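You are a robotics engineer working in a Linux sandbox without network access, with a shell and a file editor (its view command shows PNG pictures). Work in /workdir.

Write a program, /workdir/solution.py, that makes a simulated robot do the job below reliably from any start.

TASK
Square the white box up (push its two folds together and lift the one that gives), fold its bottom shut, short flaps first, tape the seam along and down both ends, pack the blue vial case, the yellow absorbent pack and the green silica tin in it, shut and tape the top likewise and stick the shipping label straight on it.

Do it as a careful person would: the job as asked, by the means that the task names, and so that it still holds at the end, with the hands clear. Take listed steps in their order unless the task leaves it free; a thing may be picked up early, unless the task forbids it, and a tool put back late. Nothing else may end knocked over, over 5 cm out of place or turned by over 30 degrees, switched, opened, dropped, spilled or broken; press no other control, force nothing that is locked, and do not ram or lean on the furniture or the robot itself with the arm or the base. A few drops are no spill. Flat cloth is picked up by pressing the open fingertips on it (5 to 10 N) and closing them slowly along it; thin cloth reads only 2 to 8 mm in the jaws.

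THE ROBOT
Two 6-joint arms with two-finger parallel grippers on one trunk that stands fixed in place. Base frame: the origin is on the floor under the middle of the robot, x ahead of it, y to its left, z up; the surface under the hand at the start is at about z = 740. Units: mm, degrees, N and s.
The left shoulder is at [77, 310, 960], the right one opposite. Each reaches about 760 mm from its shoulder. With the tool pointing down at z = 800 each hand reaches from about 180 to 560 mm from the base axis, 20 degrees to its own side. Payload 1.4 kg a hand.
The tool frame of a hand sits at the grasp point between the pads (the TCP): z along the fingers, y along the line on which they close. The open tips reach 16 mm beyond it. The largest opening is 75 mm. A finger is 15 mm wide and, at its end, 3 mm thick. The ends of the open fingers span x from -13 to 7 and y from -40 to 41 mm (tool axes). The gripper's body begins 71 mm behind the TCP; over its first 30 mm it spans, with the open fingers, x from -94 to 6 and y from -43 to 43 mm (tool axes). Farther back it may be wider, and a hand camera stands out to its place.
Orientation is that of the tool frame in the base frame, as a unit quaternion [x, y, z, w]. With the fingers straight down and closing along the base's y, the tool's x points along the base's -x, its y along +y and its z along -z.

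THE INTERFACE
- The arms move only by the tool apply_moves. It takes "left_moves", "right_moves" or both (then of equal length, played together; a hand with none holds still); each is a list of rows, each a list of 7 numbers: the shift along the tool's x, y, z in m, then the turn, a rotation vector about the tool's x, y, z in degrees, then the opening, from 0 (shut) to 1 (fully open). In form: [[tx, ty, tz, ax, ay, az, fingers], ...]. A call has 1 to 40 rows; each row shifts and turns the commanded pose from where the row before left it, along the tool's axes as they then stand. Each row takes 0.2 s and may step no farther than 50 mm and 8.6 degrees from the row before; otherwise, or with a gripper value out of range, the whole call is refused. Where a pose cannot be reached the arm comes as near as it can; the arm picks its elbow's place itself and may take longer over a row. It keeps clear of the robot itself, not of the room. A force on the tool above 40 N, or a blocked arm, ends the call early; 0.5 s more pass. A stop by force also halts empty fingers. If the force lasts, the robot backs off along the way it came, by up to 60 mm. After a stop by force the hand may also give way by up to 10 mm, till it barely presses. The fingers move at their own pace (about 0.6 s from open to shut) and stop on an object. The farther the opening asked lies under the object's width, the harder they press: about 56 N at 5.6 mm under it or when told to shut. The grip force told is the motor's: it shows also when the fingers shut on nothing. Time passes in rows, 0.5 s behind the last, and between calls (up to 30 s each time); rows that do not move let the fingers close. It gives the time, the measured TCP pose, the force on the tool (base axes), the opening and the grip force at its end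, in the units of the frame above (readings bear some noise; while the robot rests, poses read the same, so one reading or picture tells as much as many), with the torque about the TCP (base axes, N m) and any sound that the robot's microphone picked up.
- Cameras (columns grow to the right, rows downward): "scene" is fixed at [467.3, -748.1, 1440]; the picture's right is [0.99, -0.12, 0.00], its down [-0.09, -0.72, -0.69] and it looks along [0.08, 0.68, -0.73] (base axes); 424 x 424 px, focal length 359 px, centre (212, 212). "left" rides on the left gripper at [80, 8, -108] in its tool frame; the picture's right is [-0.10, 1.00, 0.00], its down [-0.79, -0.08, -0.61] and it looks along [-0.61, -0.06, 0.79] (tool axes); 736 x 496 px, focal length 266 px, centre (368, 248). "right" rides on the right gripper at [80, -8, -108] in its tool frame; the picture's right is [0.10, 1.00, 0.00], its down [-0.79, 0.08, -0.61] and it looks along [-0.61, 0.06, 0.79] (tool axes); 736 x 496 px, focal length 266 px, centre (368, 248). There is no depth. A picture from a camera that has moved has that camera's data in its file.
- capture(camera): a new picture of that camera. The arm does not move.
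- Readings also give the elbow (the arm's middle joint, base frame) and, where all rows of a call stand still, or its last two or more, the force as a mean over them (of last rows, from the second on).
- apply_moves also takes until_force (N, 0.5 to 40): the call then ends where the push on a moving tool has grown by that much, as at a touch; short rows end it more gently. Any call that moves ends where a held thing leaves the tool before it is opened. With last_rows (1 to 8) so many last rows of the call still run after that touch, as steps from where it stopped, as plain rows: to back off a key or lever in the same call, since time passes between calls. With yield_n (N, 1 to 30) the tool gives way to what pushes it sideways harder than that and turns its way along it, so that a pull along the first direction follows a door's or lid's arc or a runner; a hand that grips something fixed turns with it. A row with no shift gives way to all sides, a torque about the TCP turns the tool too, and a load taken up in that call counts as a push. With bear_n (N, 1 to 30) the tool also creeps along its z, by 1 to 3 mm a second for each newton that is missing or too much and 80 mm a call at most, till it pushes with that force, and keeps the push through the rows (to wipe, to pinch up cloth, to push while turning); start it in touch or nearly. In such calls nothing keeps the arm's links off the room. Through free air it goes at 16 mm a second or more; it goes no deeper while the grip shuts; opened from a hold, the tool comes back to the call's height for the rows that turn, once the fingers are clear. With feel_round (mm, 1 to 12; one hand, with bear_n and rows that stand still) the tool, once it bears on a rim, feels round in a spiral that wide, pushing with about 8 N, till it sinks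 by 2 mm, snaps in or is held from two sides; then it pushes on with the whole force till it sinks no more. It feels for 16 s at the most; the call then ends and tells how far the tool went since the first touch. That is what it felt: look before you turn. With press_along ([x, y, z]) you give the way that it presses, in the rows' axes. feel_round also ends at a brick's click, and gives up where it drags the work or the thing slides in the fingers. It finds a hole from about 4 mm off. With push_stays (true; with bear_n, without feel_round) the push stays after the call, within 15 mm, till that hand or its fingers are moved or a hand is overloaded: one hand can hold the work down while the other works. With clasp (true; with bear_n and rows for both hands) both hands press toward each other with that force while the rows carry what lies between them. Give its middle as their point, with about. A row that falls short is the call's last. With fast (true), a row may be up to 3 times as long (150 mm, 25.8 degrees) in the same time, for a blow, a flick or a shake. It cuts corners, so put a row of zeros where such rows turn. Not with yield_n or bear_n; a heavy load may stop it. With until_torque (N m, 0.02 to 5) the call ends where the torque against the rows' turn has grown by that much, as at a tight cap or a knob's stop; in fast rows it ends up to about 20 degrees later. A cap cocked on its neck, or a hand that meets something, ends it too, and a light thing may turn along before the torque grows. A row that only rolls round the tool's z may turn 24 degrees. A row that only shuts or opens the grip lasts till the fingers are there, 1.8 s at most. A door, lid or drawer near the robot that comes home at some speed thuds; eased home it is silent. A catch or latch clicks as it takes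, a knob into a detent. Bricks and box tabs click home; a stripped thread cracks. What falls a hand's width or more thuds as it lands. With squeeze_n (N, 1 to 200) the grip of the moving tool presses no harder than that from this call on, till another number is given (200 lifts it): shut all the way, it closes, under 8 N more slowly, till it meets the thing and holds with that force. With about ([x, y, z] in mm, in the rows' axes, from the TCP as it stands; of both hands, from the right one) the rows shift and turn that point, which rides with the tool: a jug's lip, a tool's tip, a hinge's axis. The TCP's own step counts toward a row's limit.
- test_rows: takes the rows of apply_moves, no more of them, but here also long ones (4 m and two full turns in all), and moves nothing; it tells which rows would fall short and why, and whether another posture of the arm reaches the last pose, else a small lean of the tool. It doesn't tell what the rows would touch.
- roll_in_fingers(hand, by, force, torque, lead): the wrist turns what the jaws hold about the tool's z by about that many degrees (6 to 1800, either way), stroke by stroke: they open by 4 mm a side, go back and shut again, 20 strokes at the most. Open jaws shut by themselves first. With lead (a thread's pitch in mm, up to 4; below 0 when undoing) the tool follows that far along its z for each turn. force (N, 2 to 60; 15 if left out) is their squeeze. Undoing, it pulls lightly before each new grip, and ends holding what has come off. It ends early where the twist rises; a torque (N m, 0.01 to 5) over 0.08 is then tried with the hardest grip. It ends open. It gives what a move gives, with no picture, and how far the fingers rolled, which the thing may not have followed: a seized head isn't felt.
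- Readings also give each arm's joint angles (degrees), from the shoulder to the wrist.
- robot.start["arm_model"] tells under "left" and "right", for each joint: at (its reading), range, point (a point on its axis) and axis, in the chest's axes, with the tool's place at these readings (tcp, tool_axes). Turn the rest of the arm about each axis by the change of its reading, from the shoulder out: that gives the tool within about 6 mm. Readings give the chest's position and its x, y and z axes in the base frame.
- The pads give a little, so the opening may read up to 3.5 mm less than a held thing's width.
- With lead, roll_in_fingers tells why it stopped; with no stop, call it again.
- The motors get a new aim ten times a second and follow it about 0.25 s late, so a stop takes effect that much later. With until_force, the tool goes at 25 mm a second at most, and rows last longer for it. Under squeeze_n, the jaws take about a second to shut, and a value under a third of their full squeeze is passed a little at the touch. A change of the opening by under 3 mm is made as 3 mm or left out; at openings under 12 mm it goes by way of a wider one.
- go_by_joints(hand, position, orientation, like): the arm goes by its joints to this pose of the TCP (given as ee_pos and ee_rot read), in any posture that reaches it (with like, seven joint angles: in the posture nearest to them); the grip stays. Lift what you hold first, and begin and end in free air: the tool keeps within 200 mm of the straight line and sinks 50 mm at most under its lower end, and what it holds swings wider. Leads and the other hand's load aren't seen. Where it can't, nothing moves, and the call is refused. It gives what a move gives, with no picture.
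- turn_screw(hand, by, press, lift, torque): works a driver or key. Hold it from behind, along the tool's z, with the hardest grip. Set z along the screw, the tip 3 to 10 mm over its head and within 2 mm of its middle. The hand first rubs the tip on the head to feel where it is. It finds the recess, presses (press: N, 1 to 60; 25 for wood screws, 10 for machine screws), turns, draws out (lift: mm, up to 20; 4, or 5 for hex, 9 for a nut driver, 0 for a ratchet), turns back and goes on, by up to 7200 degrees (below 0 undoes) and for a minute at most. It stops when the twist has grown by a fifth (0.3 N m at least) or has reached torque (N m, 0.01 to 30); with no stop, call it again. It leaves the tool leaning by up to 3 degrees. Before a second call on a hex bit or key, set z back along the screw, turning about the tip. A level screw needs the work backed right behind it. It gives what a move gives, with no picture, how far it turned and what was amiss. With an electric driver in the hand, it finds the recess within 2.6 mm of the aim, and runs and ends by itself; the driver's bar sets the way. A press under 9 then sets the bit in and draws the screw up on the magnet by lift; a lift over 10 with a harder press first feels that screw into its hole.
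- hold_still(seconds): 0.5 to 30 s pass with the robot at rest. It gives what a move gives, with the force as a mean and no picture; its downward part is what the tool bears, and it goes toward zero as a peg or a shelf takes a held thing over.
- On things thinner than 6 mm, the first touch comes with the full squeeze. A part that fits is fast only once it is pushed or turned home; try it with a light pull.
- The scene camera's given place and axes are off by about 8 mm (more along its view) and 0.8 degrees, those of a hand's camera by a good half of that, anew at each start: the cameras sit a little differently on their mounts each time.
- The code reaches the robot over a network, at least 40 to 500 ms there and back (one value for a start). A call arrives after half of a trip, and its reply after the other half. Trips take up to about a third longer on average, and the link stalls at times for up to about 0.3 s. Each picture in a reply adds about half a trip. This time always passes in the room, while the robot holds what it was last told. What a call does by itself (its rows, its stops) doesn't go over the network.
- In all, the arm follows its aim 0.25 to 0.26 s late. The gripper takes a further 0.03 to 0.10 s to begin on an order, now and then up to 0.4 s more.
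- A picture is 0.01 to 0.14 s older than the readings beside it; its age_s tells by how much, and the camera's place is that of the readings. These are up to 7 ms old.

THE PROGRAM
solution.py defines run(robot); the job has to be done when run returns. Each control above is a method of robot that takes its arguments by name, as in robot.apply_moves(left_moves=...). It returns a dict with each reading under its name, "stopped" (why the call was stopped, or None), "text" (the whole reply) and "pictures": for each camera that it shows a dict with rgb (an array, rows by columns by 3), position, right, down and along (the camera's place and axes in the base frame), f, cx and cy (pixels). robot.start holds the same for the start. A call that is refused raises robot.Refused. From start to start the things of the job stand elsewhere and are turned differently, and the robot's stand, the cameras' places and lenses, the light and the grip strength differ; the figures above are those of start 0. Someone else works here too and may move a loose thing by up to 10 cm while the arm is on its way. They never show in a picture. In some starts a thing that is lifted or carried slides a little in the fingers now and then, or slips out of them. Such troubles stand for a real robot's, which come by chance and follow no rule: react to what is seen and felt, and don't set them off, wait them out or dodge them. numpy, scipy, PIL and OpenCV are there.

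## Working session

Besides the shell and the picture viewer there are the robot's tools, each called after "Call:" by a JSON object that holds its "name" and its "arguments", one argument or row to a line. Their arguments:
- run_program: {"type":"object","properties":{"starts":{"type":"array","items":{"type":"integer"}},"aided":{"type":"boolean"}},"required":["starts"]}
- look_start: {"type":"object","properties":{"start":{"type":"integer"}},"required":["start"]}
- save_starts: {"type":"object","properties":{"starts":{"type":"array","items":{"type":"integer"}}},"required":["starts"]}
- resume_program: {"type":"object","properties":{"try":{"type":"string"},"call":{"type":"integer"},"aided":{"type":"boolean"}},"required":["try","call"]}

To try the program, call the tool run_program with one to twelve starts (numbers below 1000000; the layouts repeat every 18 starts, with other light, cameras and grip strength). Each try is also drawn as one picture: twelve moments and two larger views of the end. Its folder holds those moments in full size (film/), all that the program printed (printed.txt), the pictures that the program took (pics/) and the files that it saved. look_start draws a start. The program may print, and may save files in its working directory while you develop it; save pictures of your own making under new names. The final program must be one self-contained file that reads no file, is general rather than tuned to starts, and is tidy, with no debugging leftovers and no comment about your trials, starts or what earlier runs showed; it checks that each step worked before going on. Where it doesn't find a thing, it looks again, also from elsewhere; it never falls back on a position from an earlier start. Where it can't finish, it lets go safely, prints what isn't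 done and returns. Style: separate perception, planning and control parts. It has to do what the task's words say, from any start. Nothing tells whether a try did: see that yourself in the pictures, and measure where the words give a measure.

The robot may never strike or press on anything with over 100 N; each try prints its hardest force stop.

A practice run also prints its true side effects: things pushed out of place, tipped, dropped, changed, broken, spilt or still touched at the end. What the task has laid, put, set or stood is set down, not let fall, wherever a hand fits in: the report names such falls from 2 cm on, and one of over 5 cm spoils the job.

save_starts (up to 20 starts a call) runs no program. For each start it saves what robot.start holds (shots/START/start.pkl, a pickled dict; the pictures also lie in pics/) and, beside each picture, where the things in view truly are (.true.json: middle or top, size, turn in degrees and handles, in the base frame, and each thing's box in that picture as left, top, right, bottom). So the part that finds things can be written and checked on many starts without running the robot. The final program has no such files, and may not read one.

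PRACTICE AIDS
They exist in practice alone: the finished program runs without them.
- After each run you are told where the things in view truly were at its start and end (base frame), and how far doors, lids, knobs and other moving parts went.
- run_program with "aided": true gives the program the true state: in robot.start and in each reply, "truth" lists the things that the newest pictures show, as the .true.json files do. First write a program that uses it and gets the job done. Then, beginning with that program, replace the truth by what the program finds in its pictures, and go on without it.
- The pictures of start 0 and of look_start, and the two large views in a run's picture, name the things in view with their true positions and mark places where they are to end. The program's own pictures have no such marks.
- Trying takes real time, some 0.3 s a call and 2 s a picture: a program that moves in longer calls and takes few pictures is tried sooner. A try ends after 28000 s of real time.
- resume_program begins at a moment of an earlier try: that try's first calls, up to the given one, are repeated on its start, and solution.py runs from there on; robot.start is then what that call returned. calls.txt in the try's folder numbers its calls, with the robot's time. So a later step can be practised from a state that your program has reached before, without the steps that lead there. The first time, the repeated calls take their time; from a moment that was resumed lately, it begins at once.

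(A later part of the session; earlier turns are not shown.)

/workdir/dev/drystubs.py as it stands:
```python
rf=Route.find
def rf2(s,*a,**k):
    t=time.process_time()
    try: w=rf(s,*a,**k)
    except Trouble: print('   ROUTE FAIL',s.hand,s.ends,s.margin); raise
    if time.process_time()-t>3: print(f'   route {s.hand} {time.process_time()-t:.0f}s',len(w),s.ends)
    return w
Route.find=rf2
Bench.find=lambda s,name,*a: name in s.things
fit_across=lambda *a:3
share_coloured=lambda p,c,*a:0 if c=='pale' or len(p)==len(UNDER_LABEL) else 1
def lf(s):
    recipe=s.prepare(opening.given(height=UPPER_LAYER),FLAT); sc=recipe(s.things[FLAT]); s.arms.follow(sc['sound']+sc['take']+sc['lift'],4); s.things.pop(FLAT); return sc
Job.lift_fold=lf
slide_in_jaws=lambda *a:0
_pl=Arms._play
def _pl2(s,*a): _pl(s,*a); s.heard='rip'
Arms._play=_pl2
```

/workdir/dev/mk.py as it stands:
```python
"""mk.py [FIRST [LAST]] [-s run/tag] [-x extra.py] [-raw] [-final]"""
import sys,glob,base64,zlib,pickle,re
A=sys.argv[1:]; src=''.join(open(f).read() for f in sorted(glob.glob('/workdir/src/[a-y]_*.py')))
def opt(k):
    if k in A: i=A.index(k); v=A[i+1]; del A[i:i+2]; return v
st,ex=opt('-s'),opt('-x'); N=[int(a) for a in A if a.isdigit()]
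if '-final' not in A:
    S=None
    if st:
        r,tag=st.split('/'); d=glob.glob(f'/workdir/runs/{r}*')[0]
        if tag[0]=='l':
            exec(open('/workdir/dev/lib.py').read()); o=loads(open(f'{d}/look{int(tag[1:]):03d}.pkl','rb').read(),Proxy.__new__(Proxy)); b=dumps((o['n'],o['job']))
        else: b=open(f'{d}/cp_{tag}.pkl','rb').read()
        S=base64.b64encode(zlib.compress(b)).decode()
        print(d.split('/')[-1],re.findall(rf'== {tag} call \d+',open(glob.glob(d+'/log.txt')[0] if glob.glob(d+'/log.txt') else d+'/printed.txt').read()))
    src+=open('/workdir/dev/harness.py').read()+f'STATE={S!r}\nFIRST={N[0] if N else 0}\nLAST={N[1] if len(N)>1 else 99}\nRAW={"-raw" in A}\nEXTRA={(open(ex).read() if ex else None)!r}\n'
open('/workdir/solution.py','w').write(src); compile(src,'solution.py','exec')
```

```bash
cd /workdir && export OMP_NUM_THREADS=1 && grep -v "^\[.*plan\|find " runs/103_start28/log.txt | head -40; python dev/mk.py && python dev/dry.py 4 2>&1 | tail -5
```

```text
== 9 call 389 t=0
   fold the top's short flaps in
 folding_short  w1.4 0s  
 bending  w1.2 0s  
  [393] box (419,-9,87) tip0 lean0 [0,0,0,0] T (421,-23,86) z792 tip0 wall87 ft7 lb90 bb90 fb90 1s
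 bending  w1.2 0s  
  [401] box (425,-42,86) tip0 lean0 [-1,0,0,0] T (428,-54,85) z792 tip0 wall87 ft7 lb90 bb90 fb90 1s
 bending  w1.2 0s  
  [405] box (426,-41,87) tip0 lean0 [-1,0,0,0] T (428,-54,85) z792 tip0 wall87 ft7 lb90 bb90 rb90 1s
  [413] box (442,-17,83) tip0 lean0 [-2,2,0,0] T (446,-28,82) z792 tip0 wall87 ft7 lb90 bb90 rb90 2s
 bending  w0.0 0s  
  [417] box (441,-17,84) tip0 lean0 [-2,2,0,0] T (446,-28,82) z792 tip0 wall87 ft7 lb90 rb90 1s
 bending ->(452,9,107) w0.4 1s  
 shifting  w1.0 1s  
  [425] pe gun NOT FOUND, guess (518,-419,62) T (509,-432,59) z769 1s
  [425] box (441,-11,84) tip0 lean0 [-2,2,0,0] T (444,-27,83) z792 tip0 wall87 ft7 lb90 bb90 fb90 rb90 1s
  [432] pe gun NOT FOUND, guess (518,-419,62) T (509,-432,59) z769 1s
  [432] box (471,25,104) tip0 lean0 [-2,2,0,0] T (475,4,103) z792 tip0 wall87 ft7 lb90 bb90 fb90 rb90 0s
 bending  w0.0 0s  
  [436] box (471,20,104) tip0 lean0 [-2,2,0,0] T (475,4,103) z792 tip0 wall87 ft7 lb90 bb90 rb90 1s
 bending  w1.4 0s  
  [444] box (470,19,104) tip0 lean0 [-2,2,0,-1] T (476,4,103) z792 tip0 wall87 lb90 bb90 1s
 bending  w1.4 0s  
  [452] pe gun (526,-431,69) T (509,-432,59) z769 1s
  [452] box (470,19,102) tip0 lean0 [12,2,0,-1] T (475,1,100) z792 tip0 wall87 lt17 lb90 bb90 rb90 1s
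  [460] pe gun (519,-416,61) T (509,-432,59) z769 0s
  [460] box (474,21,100) tip0 lean0 [14,17,0,-1] T (479,6,99) z792 tip0 wall87 lt17 rt17 lb90 bb90 rb90 1s
 folding_short  w0.2 0s  
  [464] pe gun NOT FOUND, guess (519,-416,61) T (509,-432,59) z769 1s
  [464] box (473,22,100) tip0 lean0 [14,17,0,-1] T (479,6,99) z792 tip0 wall87 lt17 rt17 lb90 0s
  [472] box (475,22,100) tip0 lean0 [85,85,0,-1] T (479,6,99) z792 tip0 wall87 lt85 rt87 lb90 2s
== 10 call 472 t=1131
   shut and tape the top
 taping ->(496,-178,138) w3.6 3s  xtures/0@finish24=4
 shifting  w0.0 1s  
  [476] pe gun NOT FOUND, guess (519,-416,61) T (509,-432,59) z769 1s
  [476] box (475,26,100) tip0 lean0 [90,90,0,-1] T (479,6,99) z792 tip0 wall87 lt85 rt87 lb90 bb90 fb90 rb90 0s
  [483] box (506,-169,132) tip0 lean0 [90,90,0,-1] T (503,-183,131) z792 tip0 wall87 lt85 rt87 lb90 bb90 fb90 rb90 1s
 taping ->(496,-178,138) w3.6 1s  xtures/0@finish24=4
 shifting  w0.9 1s  
 peeling  w0.0 0s  
 labelling  w0.0 0s  
 peeling  w0.0 0s  
 labelling  w0.0 0s  
DONE 4 296 910 89
```

View /workdir/runs/103_start28/film.png

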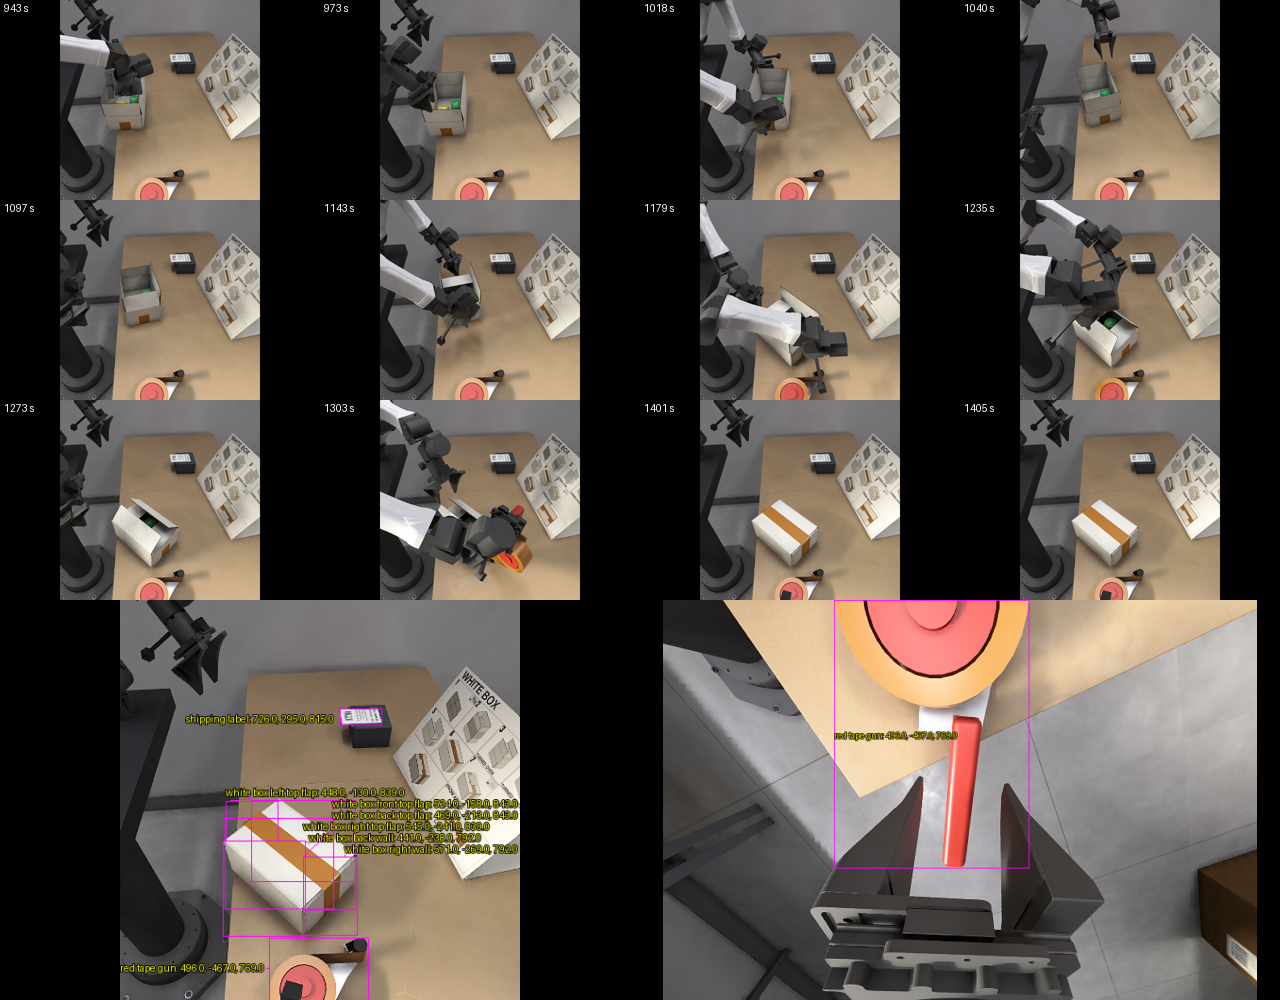

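Call:
{"name": "run_program", "arguments": {
  "starts": [28,23,26,30,35,36,37,38],
  "aided": true
}}

```text
start 28: the program ran to its end; ended at 1652 s after 667 calls; force stops 0; side effects: none; picture: runs/104_start28/film.png
truly, at the start (base frame, mm): blue vial case middle [511.0, 359.0, 759.0], turned 153.0 degrees; white box inside top [504.0, 69.0, 818.0], turned -111.0 degrees; yellow absorbent pack middle [439.0, 251.0, 755.0], turned 165.0 degrees; green silica tin middle [420.0, -279.0, 758.0], turned -77.0 degrees; shipping label middle [726.0, 295.0, 815.0], turned -93.0 degrees; white box right bottom flap middle [401.0, -90.0, 744.0], turned to -0.0 degrees (shut 90.0, open 0.0); white box back bottom flap middle [410.0, -56.0, 751.0], turned to 0.0 degrees (shut 90.0, open 0.0); white box right wall middle [481.0, -120.0, 744.0], turned to 2.0 degrees (shut 90.0, open 0.0); white box back wall middle [493.0, -87.0, 751.0], turned to 178.0 degrees (shut 90.0, open 0.0); white box left bottom flap middle [478.0, 116.0, 748.0], turned to 0.0 degrees (shut 90.0, open 0.0); white box front bottom flap middle [462.0, 84.0, 742.0], turned to 0.0 degrees (shut 90.0, open 0.0); white box right top flap middle [560.0, -150.0, 744.0], turned to -0.0 degrees (shut 90.0, open 0.0); white box back top flap middle [576.0, -118.0, 751.0], turned to 0.0 degrees (shut 90.0, open 0.0); white box left wall middle [558.0, 86.0, 748.0], turned to 2.0 degrees (shut 90.0, open 0.0); white box front top flap middle [629.0, 22.0, 742.0], turned to 0.0 degrees (shut 90.0, open 0.0); white box left top flap middle [638.0, 56.0, 748.0], turned to 0.0 degrees (shut 90.0, open 0.0)
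truly, at the end (base frame, mm): white box middle [556.0, -140.0, 792.0], turned -48.0 degrees; shipping label middle [478.0, -214.0, 845.0], turned -138.0 degrees; white box back top flap middle [471.0, -218.0, 843.0], turned to 90.3 degrees (shut 90.0, open 0.0); white box left top flap middle [450.0, -137.0, 839.0], turned to 90.0 degrees (shut 90.0, open 0.0); white box back wall middle [443.0, -244.0, 792.0], turned to 90.6 degrees (shut 90.0, open 0.0); white box left wall middle [424.0, -109.0, 792.0], turned to 89.4 degrees (shut 90.0, open 0.0); white box front top flap middle [528.0, -165.0, 843.0], turned to 90.3 degrees (shut 90.0, open 0.0); white box right top flap middle [549.0, -246.0, 839.0], turned to 90.0 degrees (shut 90.0, open 0.0); white box back bottom flap middle [471.0, -218.0, 742.0], turned to 90.0 degrees (shut 90.0, open 0.0); white box right wall middle [574.0, -275.0, 792.0], turned to 89.4 degrees (shut 90.0, open 0.0); red tape gun middle [644.0, -374.0, 769.0], turned -5.0 degrees
truly, parts that move: white box right bottom flap turns from 90 (shut) to 0 (open) degrees: -0 at the start, -0.2 to 135.1 on the way, 89.7 at the end; white box back bottom flap turns from 90 (shut) to 0 (open) degrees: 0 at the start, -1.5 to 90.3 on the way, 90 at the end; white box right wall turns from 90 (shut) to 0 (open) degrees: 2 at the start, 2 to 115.4 on the way, 89.4 at the end; white box back wall turns from 90 (shut) to 0 (open) degrees: 178 at the start, 64.6 to 178 on the way, 90.6 at the end; white box left bottom flap turns from 90 (shut) to 0 (open) degrees: 0 at the start, -0.4 to 151.9 on the way, 89.7 at the end; white box front bottom flap turns from 90 (shut) to 0 (open) degrees: 0 at the start, -1.5 to 90.3 on the way, 90 at the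 end; white box right top flap turns from 90 (shut) to 0 (open) degrees: -0 at the start, -0.5 to 135.6 on the way, 90 at the end; white box back top flap turns from 90 (shut) to 0 (open) degrees: 0 at the start, -1 to 90.3 on the way, 90.3 at the end
[235] A try failed, as the tape has not taken hold on the end wall.
[667] END cpu 189

start 23: the program ran to its end; ended at 1043 s after 533 calls; force stops 2, the hardest at 46 N; side effects: none; picture: runs/104_start23/film.png
truly, at the start (base frame, mm): blue vial case middle [534.0, 458.0, 759.0], turned 82.0 degrees; white box inside top [396.0, 45.0, 818.0], turned -107.0 degrees; yellow absorbent pack middle [338.0, 268.0, 755.0], turned 180.0 degrees; green silica tin middle [335.0, -242.0, 758.0], turned -113.0 degrees; shipping label middle [591.0, 262.0, 815.0], turned -60.0 degrees; white box back bottom flap middle [310.0, -86.0, 751.0], turned to 0.0 degrees (shut 90.0, open 0.0); white box back wall middle [395.0, -111.0, 751.0], turned to 178.0 degrees (shut 90.0, open 0.0); white box front bottom flap middle [353.0, 58.0, 742.0], turned to 0.0 degrees (shut 90.0, open 0.0); white box left bottom flap middle [367.0, 90.0, 748.0], turned to 0.0 degrees (shut 90.0, open 0.0); white box left wall middle [448.0, 66.0, 748.0], turned to 2.0 degrees (shut 90.0, open 0.0); white box back top flap middle [480.0, -137.0, 751.0], turned to 0.0 degrees (shut 90.0, open 0.0); white box front top flap middle [523.0, 7.0, 742.0], turned to 0.0 degrees (shut 90.0, open 0.0); white box left top flap middle [530.0, 42.0, 748.0], turned to 0.0 degrees (shut 90.0, open 0.0); label feeder middle [614.0, 275.0, 777.0], turned -60.0 degrees
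truly, at the end (base frame, mm): white box middle [392.0, 44.0, 755.0], turned -19.0 degrees; blue vial case middle [534.0, 458.0, 759.0], turned 82.0 degrees; yellow absorbent pack middle [338.0, 268.0, 755.0], turned 180.0 degrees; green silica tin middle [335.0, -242.0, 758.0], turned -113.0 degrees; shipping label middle [591.0, 262.0, 815.0], turned -60.0 degrees; white box left top flap middle [357.0, 149.0, 816.0], turned to 0.7 degrees (shut 90.0, open 0.0); red tape gun middle [562.0, -340.0, 769.0], turned 14.0 degrees; label feeder middle [614.0, 275.0, 777.0], turned -60.0 degrees; white box back top flap middle [506.0, 104.0, 877.0], turned to -0.5 degrees (shut 90.0, open 0.0); white box front top flap middle [421.0, 128.0, 748.0], turned to -7.0 degrees (shut 90.0, open 0.0); white box back bottom flap middle [448.0, -64.0, 888.0], turned to -7.0 degrees (shut 90.0, open 0.0); white box left wall middle [329.0, 68.0, 819.0], turned to 53.9 degrees (shut 90.0, open 0.0); white box right bottom flap middle [506.0, -81.0, 825.0], turned to 14.7 degrees (shut 90.0, open 0.0); white box back wall middle [477.0, 20.0, 880.0], turned to 126.1 degrees (shut 90.0, open 0.0); white box right top flap middle [568.0, 76.0, 814.0], turned to 0.1 degrees (shut 90.0, open 0.0); white box front bottom flap middle [364.0, -39.0, 749.0], turned to -13.9 degrees (shut 90.0, open 0.0)
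truly, parts that move: white box back bottom flap turns from 90 (shut) to 0 (open) degrees: 0 at the start, -17.8 to 0 on the way, -7 at the end; white box back wall turns from 90 (shut) to 0 (open) degrees: 178 at the start, 88.8 to 178 on the way, 126.1 at the end; white box front bottom flap turns from 90 (shut) to 0 (open) degrees: 0 at the start, -48.2 to 1.1 on the way, -13.9 at the end; white box left bottom flap turns from 90 (shut) to 0 (open) degrees: 0 at the start, -0.1 to 29.9 on the way, 15.4 at the end; white box left wall turns from 90 (shut) to 0 (open) degrees: 2 at the start, 2 to 91.2 on the way, 53.9 at the end; white box back top flap turns from 90 (shut) to 0 (open) degrees: 0 at the start, -0.5 to 7.1 on the way, -0.5 at the end; white box front top flap turns from 90 (shut) to 0 (open) degrees: 0 at the start, -15.1 to 1.2 on the way, -7 at the end; white box left top flap turns from 90 (shut) to 0 (open) degrees: 0 at the start, -1.3 to 0.7 on the way, 0.7 at the end
[198] A try failed, as a move was stopped: stopped in row 38 (left hand): the force on the tool passed its limit at 42 N (the readings are from after the stop); the commanded pose is now the measured one.
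[301] A try failed, as no room can be made to work on the box.
[388] A try failed, as no room can be made to work on the box.
[507] A try failed, as a move was stopped: stopped in row 36 (left hand): the force on the tool passed its limit at 46 N (the readings are from after the stop); the commanded pose is now the measured one.
[533] A try failed, as the box is not to be seen.
[533] ERR Trouble('5 tries in a row failed') ['persist:2505']

start 26: the program ran to its end; ended at 1206 s after 494 calls; force stops 0; side effects: none; picture: runs/104_start26/film.png
truly, at the start (base frame, mm): blue vial case middle [363.0, 235.0, 759.0], turned -110.0 degrees; white box inside top [422.0, 5.0, 818.0], turned -112.0 degrees; yellow absorbent pack middle [465.0, 426.0, 755.0], turned -24.0 degrees; green silica tin middle [313.0, -290.0, 758.0], turned -86.0 degrees; shipping label middle [485.0, 254.0, 815.0], turned -72.0 degrees; white box back bottom flap middle [325.0, -118.0, 751.0], turned to 0.0 degrees (shut 90.0, open 0.0); white box right bottom flap middle [316.0, -152.0, 744.0], turned to -0.0 degrees (shut 90.0, open 0.0); white box front bottom flap middle [381.0, 22.0, 742.0], turned to 0.0 degrees (shut 90.0, open 0.0); label feeder middle [510.0, 262.0, 777.0], turned -72.0 degrees; white box left bottom flap middle [398.0, 53.0, 748.0], turned to 0.0 degrees (shut 90.0, open 0.0); white box back wall middle [408.0, -151.0, 751.0], turned to 178.0 degrees (shut 90.0, open 0.0); white box right wall middle [395.0, -183.0, 744.0], turned to 2.0 degrees (shut 90.0, open 0.0); white box left wall middle [477.0, 21.0, 748.0], turned to 2.0 degrees (shut 90.0, open 0.0); white box back top flap middle [490.0, -184.0, 751.0], turned to 0.0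 degrees (shut 90.0, open 0.0); white box right top flap middle [474.0, -215.0, 744.0], turned to -0.0 degrees (shut 90.0, open 0.0); white box front top flap middle [546.0, -44.0, 742.0], turned to 0.0 degrees (shut 90.0, open 0.0)
truly, at the end (base frame, mm): white box middle [435.0, -251.0, 866.0], turned -43.0 degrees; blue vial case middle [363.0, 235.0, 759.0], turned -110.0 degrees; white box inside top [487.0, -195.0, 911.0], turned -43.0 degrees; yellow absorbent pack middle [465.0, 426.0, 755.0], turned -24.0 degrees; green silica tin middle [313.0, -290.0, 758.0], turned -86.0 degrees; shipping label middle [485.0, 254.0, 815.0], turned -72.0 degrees; red tape gun middle [508.0, -462.0, 769.0], turned 62.0 degrees; white box right wall middle [570.0, -273.0, 866.0], turned to 89.2 degrees (shut 90.0, open 0.0); white box right top flap middle [569.0, -273.0, 781.0], turned to 0.9 degrees (shut 90.0, open 0.0); white box front top flap middle [435.0, -252.0, 778.0], turned to 0.3 degrees (shut 90.0, open 0.0); label feeder middle [510.0, 262.0, 777.0], turned -72.0 degrees; white box right bottom flap middle [542.0, -246.0, 913.0], turned to 90.2 degrees (shut 90.0, open 0.0); white box front bottom flap middle [461.0, -223.0, 917.0], turned to 90.3 degrees (shut 90.0, open 0.0); white box left wall middle [407.0, -119.0, 866.0], turned to 89.2 degrees (shut 90.0, open 0.0); white box back bottom flap middle [515.0, -168.0, 916.0], turned to 90.3 degrees (shut 90.0, open 0.0); white box left bottom flap middle [434.0, -146.0, 913.0], turned to 90.3 degrees (shut 90.0, open 0.0)
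truly, parts that move: white box back bottom flap turns from 90 (shut) to 0 (open) degrees: 0 at the start, -4.4 to 90.3 on the way, 90.3 at the end; white box right bottom flap turns from 90 (shut) to 0 (open) degrees: -0 at the start, -0.2 to 131.8 on the way, 90.2 at the end; white box front bottom flap turns from 90 (shut) to 0 (open) degrees: 0 at the start, -4.3 to 90.3 on the way, 90.3 at the end; white box left bottom flap turns from 90 (shut) to 0 (open) degrees: 0 at the start, -0.9 to 151.8 on the way, 90.3 at the end; white box back wall turns from 90 (shut) to 0 (open) degrees: 178 at the start, 67.1 to 178 on the way, 90.8 at the end; white box right wall turns from 90 (shut) to 0 (open) degrees: 2 at the start, 2 to 112.9 on the way, 89.2 at the end; white box left wall turns from 90 (shut) to 0 (open) degrees: 2 at the start, 2 to 112.9 on the way, 89.2 at the end; white box back top flap turns from 90 (shut) to 0 (open) degrees: 0 at the start, 0 to 12.4 on the way, 8.7 at the end
[283] A try failed, as the tape does not cover the seam.
[335] A try failed, as the tape does not cover the seam.
[388] A try failed, as the tape does not cover the seam.
[441] A try failed, as the tape does not cover the seam.
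[494] A try failed, as the tape does not cover the seam.
[494] ERR Trouble('5 tries in a row failed') ['persist:2505']

start 30: the program ran to its end; ended at 1249 s after 558 calls; force stops 0; side effects: none; picture: runs/104_start30/film.png
truly, at the start (base frame, mm): white box middle [445.0, -75.0, 742.0], turned -90.0 degrees; blue vial case middle [428.0, 196.0, 759.0], turned 84.0 degrees; white box inside top [400.0, -75.0, 818.0], turned -90.0 degrees; yellow absorbent pack middle [333.0, 262.0, 755.0], turned -173.0 degrees; green silica tin middle [350.0, -415.0, 758.0], turned -90.0 degrees; shipping label middle [565.0, 190.0, 815.0], turned -90.0 degrees; white box back bottom flap middle [356.0, -225.0, 751.0], turned to 0.0 degrees (shut 90.0, open 0.0); white box front bottom flap middle [356.0, -75.0, 742.0], turned to 0.0 degrees (shut 90.0, open 0.0); white box left bottom flap middle [360.0, -40.0, 748.0], turned to 0.0 degrees (shut 90.0, open 0.0); white box back wall middle [445.0, -225.0, 751.0], turned to 178.0 degrees (shut 90.0, open 0.0); white box left wall middle [445.0, -40.0, 748.0], turned to 2.0 degrees (shut 90.0, open 0.0); white box right wall middle [445.0, -260.0, 744.0], turned to 2.0 degrees (shut 90.0, open 0.0); white box back top flap middle [534.0, -225.0, 751.0], turned to 0.0 degrees (shut 90.0, open 0.0); white box front top flap middle [534.0, -75.0, 742.0], turned to 0.0 degrees (shut 90.0, open 0.0); white box left top flap middle [530.0, -40.0, 748.0], turned to 0.0 degrees (shut 90.0, open 0.0); label feeder middle [591.0, 190.0, 777.0], turned -90.0 degrees
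truly, at the end (base frame, mm): white box middle [567.0, -114.0, 792.0], turned -48.0 degrees; shipping label middle [488.0, -182.0, 845.0], turned -139.0 degrees; white box back top flap middle [481.0, -192.0, 843.0], turned to 90.3 degrees (shut 90.0, open 0.0); white box left top flap middle [461.0, -110.0, 839.0], turned to 90.0 degrees (shut 90.0, open 0.0); white box back wall middle [453.0, -217.0, 792.0], turned to 90.7 degrees (shut 90.0, open 0.0); white box left wall middle [435.0, -82.0, 792.0], turned to 89.3 degrees (shut 90.0, open 0.0); white box front top flap middle [538.0, -139.0, 843.0], turned to 90.2 degrees (shut 90.0, open 0.0); white box right top flap middle [558.0, -221.0, 839.0], turned to 90.0 degrees (shut 90.0, open 0.0); white box back bottom flap middle [481.0, -192.0, 742.0], turned to 90.0 degrees (shut 90.0, open 0.0); white box right wall middle [584.0, -249.0, 792.0], turned to 89.3 degrees (shut 90.0, open 0.0); label feeder middle [591.0, 190.0, 777.0], turned -90.0 degrees; red tape gun middle [472.0, -495.0, 769.0], turned 10.0 degrees
truly, parts that move: white box back bottom flap turns from 90 (shut) to 0 (open) degrees: 0 at the start, -1.4 to 90.3 on the way, 90 at the end; white box front bottom flap turns from 90 (shut) to 0 (open) degrees: 0 at the start, -1.4 to 90.3 on the way, 90 at the end; white box left bottom flap turns from 90 (shut) to 0 (open) degrees: 0 at the start, -0.9 to 149.8 on the way, 89.7 at the end; white box back wall turns from 90 (shut) to 0 (open) degrees: 178 at the start, 69.1 to 178 on the way, 90.7 at the end; white box left wall turns from 90 (shut) to 0 (open) degrees: 2 at the start, 2 to 110.9 on the way, 89.3 at the end; white box right wall turns from 90 (shut) to 0 (open) degrees: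 2 at the start, 2 to 110.9 on the way, 89.3 at the end; white box back top flap turns from 90 (shut) to 0 (open) degrees: 0 at the start, 0 to 90.3 on the way, 90.3 at the end; white box front top flap turns from 90 (shut) to 0 (open) degrees: 0 at the start, -8.2 to 90.3 on the way, 90.2 at the end
[558] END cpu 171

start 35: the program ran to its end; ended at 1382 s after 623 calls; force stops 0; side effects: none; picture: runs/104_start35/film.png
truly, at the start (base frame, mm): white box middle [447.0, -57.0, 742.0], turned -103.0 degrees; blue vial case middle [435.0, 223.0, 759.0], turned -177.0 degrees; white box inside top [404.0, -47.0, 818.0], turned -103.0 degrees; yellow absorbent pack middle [318.0, 228.0, 755.0], turned -69.0 degrees; green silica tin middle [348.0, -351.0, 758.0], turned -92.0 degrees; shipping label middle [570.0, 182.0, 815.0], turned -77.0 degrees; white box back bottom flap middle [328.0, -183.0, 751.0], turned to 0.0 degrees (shut 90.0, open 0.0); white box front bottom flap middle [361.0, -37.0, 742.0], turned to 0.0 degrees (shut 90.0, open 0.0); white box left bottom flap middle [372.0, -4.0, 748.0], turned to 0.0 degrees (shut 90.0, open 0.0); white box right bottom flap middle [324.0, -219.0, 744.0], turned to -0.0 degrees (shut 90.0, open 0.0); white box back wall middle [414.0, -203.0, 751.0], turned to 178.0 degrees (shut 90.0, open 0.0); white box left wall middle [455.0, -22.0, 748.0], turned to 2.0 degrees (shut 90.0, open 0.0); white box right wall middle [407.0, -237.0, 744.0], turned to 2.0 degrees (shut 90.0, open 0.0); white box back top flap middle [501.0, -222.0, 751.0], turned to 0.0 degrees (shut 90.0, open 0.0); white box front top flap middle [534.0, -76.0, 742.0], turned to 0.0 degrees (shut 90.0, open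 0.0); white box left top flap middle [538.0, -41.0, 748.0], turned to 0.0 degrees (shut 90.0, open 0.0)
truly, at the end (base frame, mm): white box middle [561.0, -116.0, 792.0], turned -45.0 degrees; shipping label middle [483.0, -193.0, 845.0], turned -135.0 degrees; white box back top flap middle [480.0, -199.0, 843.0], turned to 90.3 degrees (shut 90.0, open 0.0); white box left top flap middle [455.0, -119.0, 839.0], turned to 90.0 degrees (shut 90.0, open 0.0); white box back wall middle [453.0, -226.0, 792.0], turned to 90.6 degrees (shut 90.0, open 0.0); white box left wall middle [428.0, -92.0, 792.0], turned to 89.4 degrees (shut 90.0, open 0.0); white box front top flap middle [533.0, -143.0, 843.0], turned to 90.3 degrees (shut 90.0, open 0.0); white box right top flap middle [558.0, -223.0, 839.0], turned to 90.0 degrees (shut 90.0, open 0.0); white box right wall middle [585.0, -250.0, 792.0], turned to 89.4 degrees (shut 90.0, open 0.0); label feeder middle [595.0, 188.0, 777.0], turned -77.0 degrees; red tape gun middle [542.0, -430.0, 769.0], turned 4.0 degrees
truly, parts that move: white box back bottom flap turns from 90 (shut) to 0 (open) degrees: 0 at the start, -1.2 to 90.3 on the way, 90 at the end; white box front bottom flap turns from 90 (shut) to 0 (open) degrees: 0 at the start, -1.5 to 90.3 on the way, 90 at the end; white box left bottom flap turns from 90 (shut) to 0 (open) degrees: 0 at the start, -0.9 to 152.5 on the way, 89.7 at the end; white box right bottom flap turns from 90 (shut) to 0 (open) degrees: -0 at the start, -0 to 133.5 on the way, 89.7 at the end; white box back wall turns from 90 (shut) to 0 (open) degrees: 178 at the start, 68 to 178 on the way, 90.6 at the end; white box left wall turns from 90 (shut) to 0 (open)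 degrees: 2 at the start, 2 to 112 on the way, 89.4 at the end; white box right wall turns from 90 (shut) to 0 (open) degrees: 2 at the start, 2 to 112 on the way, 89.4 at the end; white box back top flap turns from 90 (shut) to 0 (open) degrees: 0 at the start, 0 to 90.3 on the way, 90.3 at the end
[383] A try failed, as the yellow absorbent pack is not in the fingers.
[623] END cpu 251

start 36: the program ran to its end; ended at 1245 s after 594 calls; force stops 0; side effects: none; picture: runs/104_start36/film.png
truly, at the start (base frame, mm): white box middle [494.0, -88.0, 742.0], turned -62.0 degrees; blue vial case middle [515.0, 113.0, 759.0], turned 126.0 degrees; white box inside top [455.0, -109.0, 818.0], turned -62.0 degrees; yellow absorbent pack middle [463.0, 281.0, 755.0], turned 157.0 degrees; green silica tin middle [442.0, -369.0, 758.0], turned -77.0 degrees; shipping label middle [638.0, 187.0, 815.0], turned -85.0 degrees; white box left bottom flap middle [402.0, -97.0, 748.0], turned to 0.0 degrees (shut 90.0, open 0.0); white box front bottom flap middle [416.0, -130.0, 742.0], turned to 0.0 degrees (shut 90.0, open 0.0); white box back bottom flap middle [487.0, -262.0, 751.0], turned to 0.0 degrees (shut 90.0, open 0.0); white box left wall middle [477.0, -57.0, 748.0], turned to 2.0 degrees (shut 90.0, open 0.0); white box back wall middle [565.0, -220.0, 751.0], turned to 178.0 degrees (shut 90.0, open 0.0); white box left top flap middle [552.0, -17.0, 748.0], turned to 0.0 degrees (shut 90.0, open 0.0); white box front top flap middle [572.0, -46.0, 742.0], turned to 0.0 degrees (shut 90.0, open 0.0); white box back top flap middle [643.0, -178.0, 751.0], turned to 0.0 degrees (shut 90.0, open 0.0)
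truly, at the end (base frame, mm): white box middle [559.0, -97.0, 792.0], turned -46.0 degrees; shipping label middle [483.0, -174.0, 845.0], turned -136.0 degrees; white box back top flap middle [477.0, -178.0, 843.0], turned to 90.3 degrees (shut 90.0, open 0.0); white box left top flap middle [453.0, -98.0, 839.0], turned to 90.0 degrees (shut 90.0, open 0.0); white box back wall middle [450.0, -204.0, 792.0], turned to 90.5 degrees (shut 90.0, open 0.0); white box left wall middle [426.0, -70.0, 792.0], turned to 89.5 degrees (shut 90.0, open 0.0); white box front top flap middle [532.0, -123.0, 843.0], turned to 90.2 degrees (shut 90.0, open 0.0); white box right top flap middle [556.0, -204.0, 839.0], turned to 90.0 degrees (shut 90.0, open 0.0); white box back bottom flap middle [477.0, -178.0, 742.0], turned to 90.0 degrees (shut 90.0, open 0.0); white box right wall middle [582.0, -231.0, 792.0], turned to 89.5 degrees (shut 90.0, open 0.0); label feeder middle [664.0, 189.0, 777.0], turned -85.0 degrees
truly, parts that move: white box left bottom flap turns from 90 (shut) to 0 (open) degrees: 0 at the start, 0 to 148.3 on the way, 89.7 at the end; white box front bottom flap turns from 90 (shut) to 0 (open) degrees: 0 at the start, -1.5 to 90.3 on the way, 90 at the end; white box back bottom flap turns from 90 (shut) to 0 (open) degrees: 0 at the start, -1.5 to 90.3 on the way, 90 at the end; white box left wall turns from 90 (shut) to 0 (open) degrees: 2 at the start, 2 to 93.5 on the way, 89.5 at the end; white box back wall turns from 90 (shut) to 0 (open) degrees: 178 at the start, 86.5 to 178 on the way, 90.5 at the end; white box left top flap turns from 90 (shut) to 0 (open) degrees: 0 at the start, -1.5 to 148.6 on the way, 90 at the end; white box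 front top flap turns from 90 (shut) to 0 (open) degrees: 0 at the start, -5.4 to 90.3 on the way, 90.2 at the end; white box back top flap turns from 90 (shut) to 0 (open) degrees: 0 at the start, -0.2 to 90.3 on the way, 90.3 at the end
[341] A try failed, as the box has been moved.
[594] END cpu 167

start 37: the program ran to its end; ended at 954 s after 395 calls; force stops 0; side effects: none; picture: runs/104_start37/film.png
truly, at the start (base frame, mm): white box middle [521.0, 4.0, 742.0], turned -98.0 degrees; blue vial case middle [455.0, 374.0, 759.0], turned 42.0 degrees; white box inside top [477.0, 10.0, 818.0], turned -98.0 degrees; yellow absorbent pack middle [450.0, 214.0, 755.0], turned -142.0 degrees; green silica tin middle [444.0, -349.0, 758.0], turned -124.0 degrees; shipping label middle [738.0, 274.0, 815.0], turned -89.0 degrees; white box back bottom flap middle [413.0, -132.0, 751.0], turned to 0.0 degrees (shut 90.0, open 0.0); white box left bottom flap middle [442.0, 50.0, 748.0], turned to 0.0 degrees (shut 90.0, open 0.0); white box right bottom flap middle [412.0, -168.0, 744.0], turned to -0.0 degrees (shut 90.0, open 0.0); white box front bottom flap middle [433.0, 16.0, 742.0], turned to 0.0 degrees (shut 90.0, open 0.0); white box left wall middle [526.0, 39.0, 748.0], turned to 2.0 degrees (shut 90.0, open 0.0); white box back wall middle [501.0, -144.0, 751.0], turned to 178.0 degrees (shut 90.0, open 0.0); white box right wall middle [496.0, -179.0, 744.0], turned to 2.0 degrees (shut 90.0, open 0.0); white box left top flap middle [610.0, 27.0, 748.0], turned to 0.0 degrees (shut 90.0, open 0.0); white box back top flap middle [589.0, -156.0, 751.0], turned to 0.0 degrees (shut 90.0, open 0.0); white box right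 top flap middle [580.0, -191.0, 744.0], turned to -0.0 degrees (shut 90.0, open 0.0)
truly, at the end (base frame, mm): white box middle [428.0, -225.0, 866.0], turned -38.0 degrees; blue vial case middle [455.0, 374.0, 759.0], turned 42.0 degrees; white box inside top [475.0, -164.0, 911.0], turned -38.0 degrees; yellow absorbent pack middle [410.0, 497.0, 755.0], turned -126.0 degrees; green silica tin middle [444.0, -349.0, 758.0], turned -124.0 degrees; shipping label middle [738.0, 274.0, 815.0], turned -89.0 degrees; white box left bottom flap middle [418.0, -122.0, 913.0], turned to 90.1 degrees (shut 90.0, open 0.0); white box front bottom flap middle [451.0, -195.0, 917.0], turned to 90.3 degrees (shut 90.0, open 0.0); white box back bottom flap middle [504.0, -137.0, 916.0], turned to 90.3 degrees (shut 90.0, open 0.0); white box left wall middle [389.0, -98.0, 866.0], turned to 87.5 degrees (shut 90.0, open 0.0); white box right bottom flap middle [537.0, -210.0, 913.0], turned to 90.0 degrees (shut 90.0, open 0.0); white box back wall middle [527.0, -107.0, 866.0], turned to 92.5 degrees (shut 90.0, open 0.0); white box left top flap middle [389.0, -98.0, 781.0], turned to -0.2 degrees (shut 90.0, open 0.0); white box right wall middle [566.0, -234.0, 866.0], turned to 87.5 degrees (shut 90.0, open 0.0); white box front top flap middle [428.0, -225.0, 778.0], turned to -0.0 degrees (shut 90.0, open 0.0); white box back top flap middle [523.0, -112.0, 777.0], turned to 8.4 degrees (shut 90.0, open 0.0)
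truly, parts that move: white box back bottom flap turns from 90 (shut) to 0 (open) degrees: 0 at the start, -1.4 to 90.3 on the way, 90.3 at the end; white box left bottom flap turns from 90 (shut) to 0 (open) degrees: 0 at the start, 0 to 150.7 on the way, 90.1 at the end; white box right bottom flap turns from 90 (shut) to 0 (open) degrees: -0 at the start, -0.7 to 135.6 on the way, 90 at the end; white box front bottom flap turns from 90 (shut) to 0 (open) degrees: 0 at the start, -0.4 to 90.3 on the way, 90.3 at the end; white box left wall turns from 90 (shut) to 0 (open) degrees: 2 at the start, 2 to 114.6 on the way, 87.5 at the end; white box back wall turns from 90 (shut) to 0 (open) degrees: 178 at the start, 65.4 to 178 on the way, 92.5 at the end; white box right wall turns from 90 (shut) to 0 (open) degrees: 2 at the start, 2 to 114.6 on the way, 87.5 at the end; white box left top flap turns from 90 (shut) to 0 (open) degrees: 0 at the start, -0.2 to 1.4 on the way, -0.2 at the end
[229] A try failed, as the tape does not cover the seam.
[263] A try failed, as the tape gun has slid in the fingers.
[318] A try failed, as the tape does not cover the seam.
[371] A try failed, as the tape does not cover the seam.
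[395] A try failed, as a move was stopped: stopped in row 33 (right hand): the held thing left the tool; the commanded pose is now the measured one.
[395] ERR Trouble('5 tries in a row failed') ['persist:2505']

start 38: the program ran to its end; ended at 1289 s after 560 calls; force stops 0; side effects: none; picture: runs/104_start38/film.png
truly, at the start (base frame, mm): white box middle [479.0, -13.0, 742.0], turned -67.0 degrees; blue vial case middle [423.0, 171.0, 759.0], turned 1.0 degrees; white box inside top [437.0, -30.0, 818.0], turned -67.0 degrees; yellow absorbent pack middle [462.0, 286.0, 755.0], turned 118.0 degrees; green silica tin middle [464.0, -350.0, 758.0], turned -80.0 degrees; shipping label middle [583.0, 311.0, 815.0], turned -76.0 degrees; white box front bottom flap middle [397.0, -47.0, 742.0], turned to 0.0 degrees (shut 90.0, open 0.0); white box left bottom flap middle [387.0, -13.0, 748.0], turned to 0.0 degrees (shut 90.0, open 0.0); white box back bottom flap middle [454.0, -185.0, 751.0], turned to 0.0 degrees (shut 90.0, open 0.0); white box right bottom flap middle [471.0, -216.0, 744.0], turned to -0.0 degrees (shut 90.0, open 0.0); white box left wall middle [465.0, 20.0, 748.0], turned to 2.0 degrees (shut 90.0, open 0.0); white box back wall middle [536.0, -151.0, 751.0], turned to 178.0 degrees (shut 90.0, open 0.0); white box left top flap middle [544.0, 52.0, 748.0], turned to 0.0 degrees (shut 90.0, open 0.0); white box right wall middle [550.0, -184.0, 744.0], turned to 2.0 degrees (shut 90.0, open 0.0); white box front top flap middle [561.0, 21.0, 742.0], turned to 0.0 degrees (shut 90.0, open 0.0); label feeder middle [609.0, 317.0, 777.0], turned -76.0 degrees
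truly, at the end (base frame, mm): white box middle [539.0, -111.0, 792.0], turned -42.0 degrees; shipping label middle [472.0, -196.0, 845.0], turned -131.0 degrees; white box back top flap middle [463.0, -198.0, 843.0], turned to 90.3 degrees (shut 90.0, open 0.0); white box left top flap middle [433.0, -120.0, 839.0], turned to 90.0 degrees (shut 90.0, open 0.0); white box back wall middle [437.0, -226.0, 792.0], turned to 90.5 degrees (shut 90.0, open 0.0); white box left wall middle [405.0, -94.0, 792.0], turned to 89.5 degrees (shut 90.0, open 0.0); white box front top flap middle [513.0, -140.0, 843.0], turned to 90.2 degrees (shut 90.0, open 0.0); white box right top flap middle [543.0, -218.0, 839.0], turned to 90.0 degrees (shut 90.0, open 0.0); white box right wall middle [571.0, -244.0, 792.0], turned to 89.5 degrees (shut 90.0, open 0.0); label feeder middle [609.0, 317.0, 777.0], turned -76.0 degrees; red tape gun middle [523.0, -476.0, 769.0], turned 7.0 degrees
truly, parts that move: white box front bottom flap turns from 90 (shut) to 0 (open) degrees: 0 at the start, -1.5 to 90.3 on the way, 90 at the end; white box left bottom flap turns from 90 (shut) to 0 (open) degrees: 0 at the start, -2.3 to 152.2 on the way, 89.7 at the end; white box back bottom flap turns from 90 (shut) to 0 (open) degrees: 0 at the start, -1.5 to 90.3 on the way, 90 at the end; white box right bottom flap turns from 90 (shut) to 0 (open) degrees: -0 at the start, -0 to 130.4 on the way, 89.7 at the end; white box left wall turns from 90 (shut) to 0 (open) degrees: 2 at the start, 2 to 109.1 on the way, 89.5 at the end; white box back wall turns from 90 (shut) to 0 (open) degrees: 178 at the start, 70.9 to 178 on the way, 90.5 at the end; white box left top flap turns from 90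 (shut) to 0 (open) degrees: 0 at the start, -0.6 to 147 on the way, 90 at the end; white box right wall turns from 90 (shut) to 0 (open) degrees: 2 at the start, 2 to 109.1 on the way, 89.5 at the end
[560] END cpu 169
```

```bash
cd /workdir && cut -c1-170 runs/104_start26/log.txt | sed -n '1,95p'
```

```text
== 0 call 0 t=0
   find the things
== 1 call 29 t=50
   square the box up
 opening ->(507,-98,-3) w2.8 3s  
 dragging  w1.4 0s  
  [40] l case NOT FOUND, guess (358,245,71) T (363,235,-110) z759 0s
 opening  w3.0 1s  feeder/3@rest16=3
  [59] box (511,-39,84) tip90 lean7 [0,0,0,0] T (510,-50,83) z818 tip90 wall82  3s
== 2 call 59 t=140
   stand the box on end
 standing_up ->(546,-31,90) w2.3 5s  
 shifting  w2.2 0s  
  [63] box (511,-39,83) tip90 lean8 [0,0,0,0] T (510,-50,83) z818 tip90 wall82  1s
  [70] l case NOT FOUND, guess (358,245,71) T (363,235,-110) z759 0s
  [70] box (554,-29,90) tip90 lean7 [0,0,0,0] T (553,-42,90) z818 tip90 wall82  1s
 standing_up  w2.2 1s  
  [74] box (554,-30,90) tip90 lean8 [0,0,0,0] T (553,-42,90) z818 tip90 wall82  1s
  [90] box (385,-12,89) tip0 lean1 [0,0,0,0] T (384,-22,88) z866 tip180 wall88  1s
== 3 call 90 t=208
   fold the bottom's short flaps in
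 folding_short  w0.7 0s  
 bending  w0.8 0s  
  [94] box (384,-13,90) tip0 lean2 [0,0,0,0] T (384,-22,88) z866 tip180 wall88  1s
 bending  w0.0 0s  
  [102] box (386,-15,90) tip0 lean3 [12,0,0,0] T (386,-26,88) z866 tip180 wall87 lb16 1s
  [110] box (386,-12,91) tip0 lean5 [6,9,0,0] T (386,-20,89) z866 tip180 wall86 rb16 lb16 2s
 bending  w0.0 0s  
  [114] box (386,-12,91) tip0 lean5 [6,9,0,0] T (386,-20,89) z866 tip180 wall86 rb16 lb16 1s
 bending ->(412,-57,115) w1.1 2s  
 shifting  w1.2 0s  
  [122] box (385,-7,93) tip0 lean6 [6,9,-10,0] T (384,-18,92) z866 tip180 wall84 rb16 lb16 1s
  [129] box (432,-65,123) tip0 lean6 [6,9,-10,0] T (440,-58,132) z866 tip180 wall70 bb-3 rb16 lb16 fb-3 1s
 bending  w0.7 0s  
  [133] box (432,-39,134) tip0 lean8 [6,9,-10,0] T (440,-58,132) z866 tip180 wall70 bb-3 rb16 lb16 fb-3 1s
 bending  w0.0 0s  
  [137] box (436,-47,133) tip0 lean10 [6,9,-10,0] T (440,-58,132) z866 tip180 wall70 bb-3 rb16 lb16 fb-3 1s
 bending ->(425,-10,90) w0.5 1s  
 shifting  w1.5 1s  
  [145] box (432,-54,129) tip0 lean12 [6,9,-10,-2] T (431,-66,128) z866 tip180 wall75 rb16 lb15 1s
  [152] box (465,-3,101) tip0 lean17 [6,9,-10,-2] T (464,-15,99) z866 tip180 wall72 rb16 lb14 1s
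 bending  w0.1 0s  
  [156] box (465,-3,101) tip0 lean17 [6,9,-10,-2] T (464,-15,99) z866 tip180 wall72 rb16 lb14 1s
 bending  w1.1 0s  
  [164] box (453,-7,94) tip0 lean12 [22,9,-10,-2] T (454,-20,92) z866 tip180 wall79 rb16 lb17 3s
  [172] box (459,-7,91) tip0 lean9 [14,17,-10,-2] T (460,-16,89) z866 tip180 wall80 rb16 lb17 2s
 folding_short  w0.2 0s  
  [176] box (458,-5,92) tip0 lean10 [14,17,-10,-2] T (460,-16,89) z866 tip180 wall80 rb16 lb17 1s
  [184] box (473,-13,102) tip0 lean9 [81,88,-10,-2] T (470,-21,103) z866 tip180 wall88 rb84 lb86 4s
== 4 call 184 t=405
   shut and tape the bottom
 parking_gun  w0.0 0s  
  [188] pe gun (606,-394,-5) T (598,-407,-6) z769 0s
  [192] pe gun (606,-394,-5) T (598,-407,-6) z769 0s
  [202] pe gun (520,-417,61) T (515,-429,60) z769 0s
 taping ->(492,-173,138) w2.7 5s  
 shifting  w0.8 1s  
  [206] box (472,-2,102) tip0 lean6 [90,90,-10,-2] T (472,-18,100) z866 tip180 wall88 rb84 lb86 1s
  [213] box (490,-171,138) tip0 lean3 [90,90,-10,-2] T (486,-180,137) z866 tip180 wall87 rb84 lb86 1s
 taping  w2.3 1s  
 bending  w1.5 0s  
  [217] box (485,-173,136) tip0 lean2 [90,90,-10,-2] T (481,-184,135) z866 tip180 wall87 rb84 lb85 1s
 bending  w0.0 1s  
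  [225] box (485,-175,135) tip0 lean2 [90,90,32,-2] T (482,-185,133) z866 tip180 wall87 rb84 lb88 fb32 bt6 1s
 folding_long  w0.1 0s  
  [233] box (484,-178,136) tip0 lean2 [90,90,32,32] T (481,-189,133) z866 tip180 wall89 bb33 rb87 lb86 fb31 bt5 1s
  [240] box (482,-177,137) tip0 lean1 [90,90,44,45] T (478,-190,135) z866 tip180 wall89 bb46 rb88 lb88 fb47 2s
 taping  w0.3 1s  
 taking_gun  w0.0 0s  
  [244] pe gun (519,-421,62) T (515,-429,60) z769 0s
  [248] pe gun (520,-420,62) T (515,-429,60) z769 0s
 taping  w0.3 1s  
  [253] slide_in_jaws 3.8435244432167153
  [255] box (481,-180,136) tip0 lean1 [90,90,44,45] T (478,-190,135) z866 tip180 wall89 bb46 rb88 lb88 fb47 1s
  [255] fit_across -3
 taping  w1.2 0s  
  [258] heard rip, rip, rip stopped None
  [260] heard rip, rip, rip stopped None
  [264] heard rip, rip, rip stopped None
  [265] heard snap stopped None
  [277] pe gun (516,-424,62) T (513,-431,61) z769 0s
  [280] box (483,-176,137) tip0 lean1 [90,90,90,90] T (480,-190,136) z866 tip180 wall89 bb90 rb90 lb90 fb90 1s
A try failed, as the tape does not cover the seam.
== r283 call 283 t=646
  [293] box (483,-175,137) tip0 lean0 [90,90,89,89] T (480,-188,134) z866 tip180 wall89 bb90 rb90 lb90 fb90 2s
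 taping  w0.3 1s  
 taking_gun  w0.0 0s  
  [297] pe gun (516,-423,62) T (513,-431,61) z769 0s
  [301] pe gun (517,-422,62) T (513,-431,61) z769 0s
 taping  w0.3 1s  
  [306] slide_in_jaws 7.45441815385098
  [308] box (482,-179,136) tip0 lean0 [90,90,89,89] T (480,-188,134) z866 tip180 wall89 bb90 rb90 lb90 fb90 1s
  [308] fit_across -13
 taping  w1.7 1s  
  [311] heard rip, rip stopped None
```

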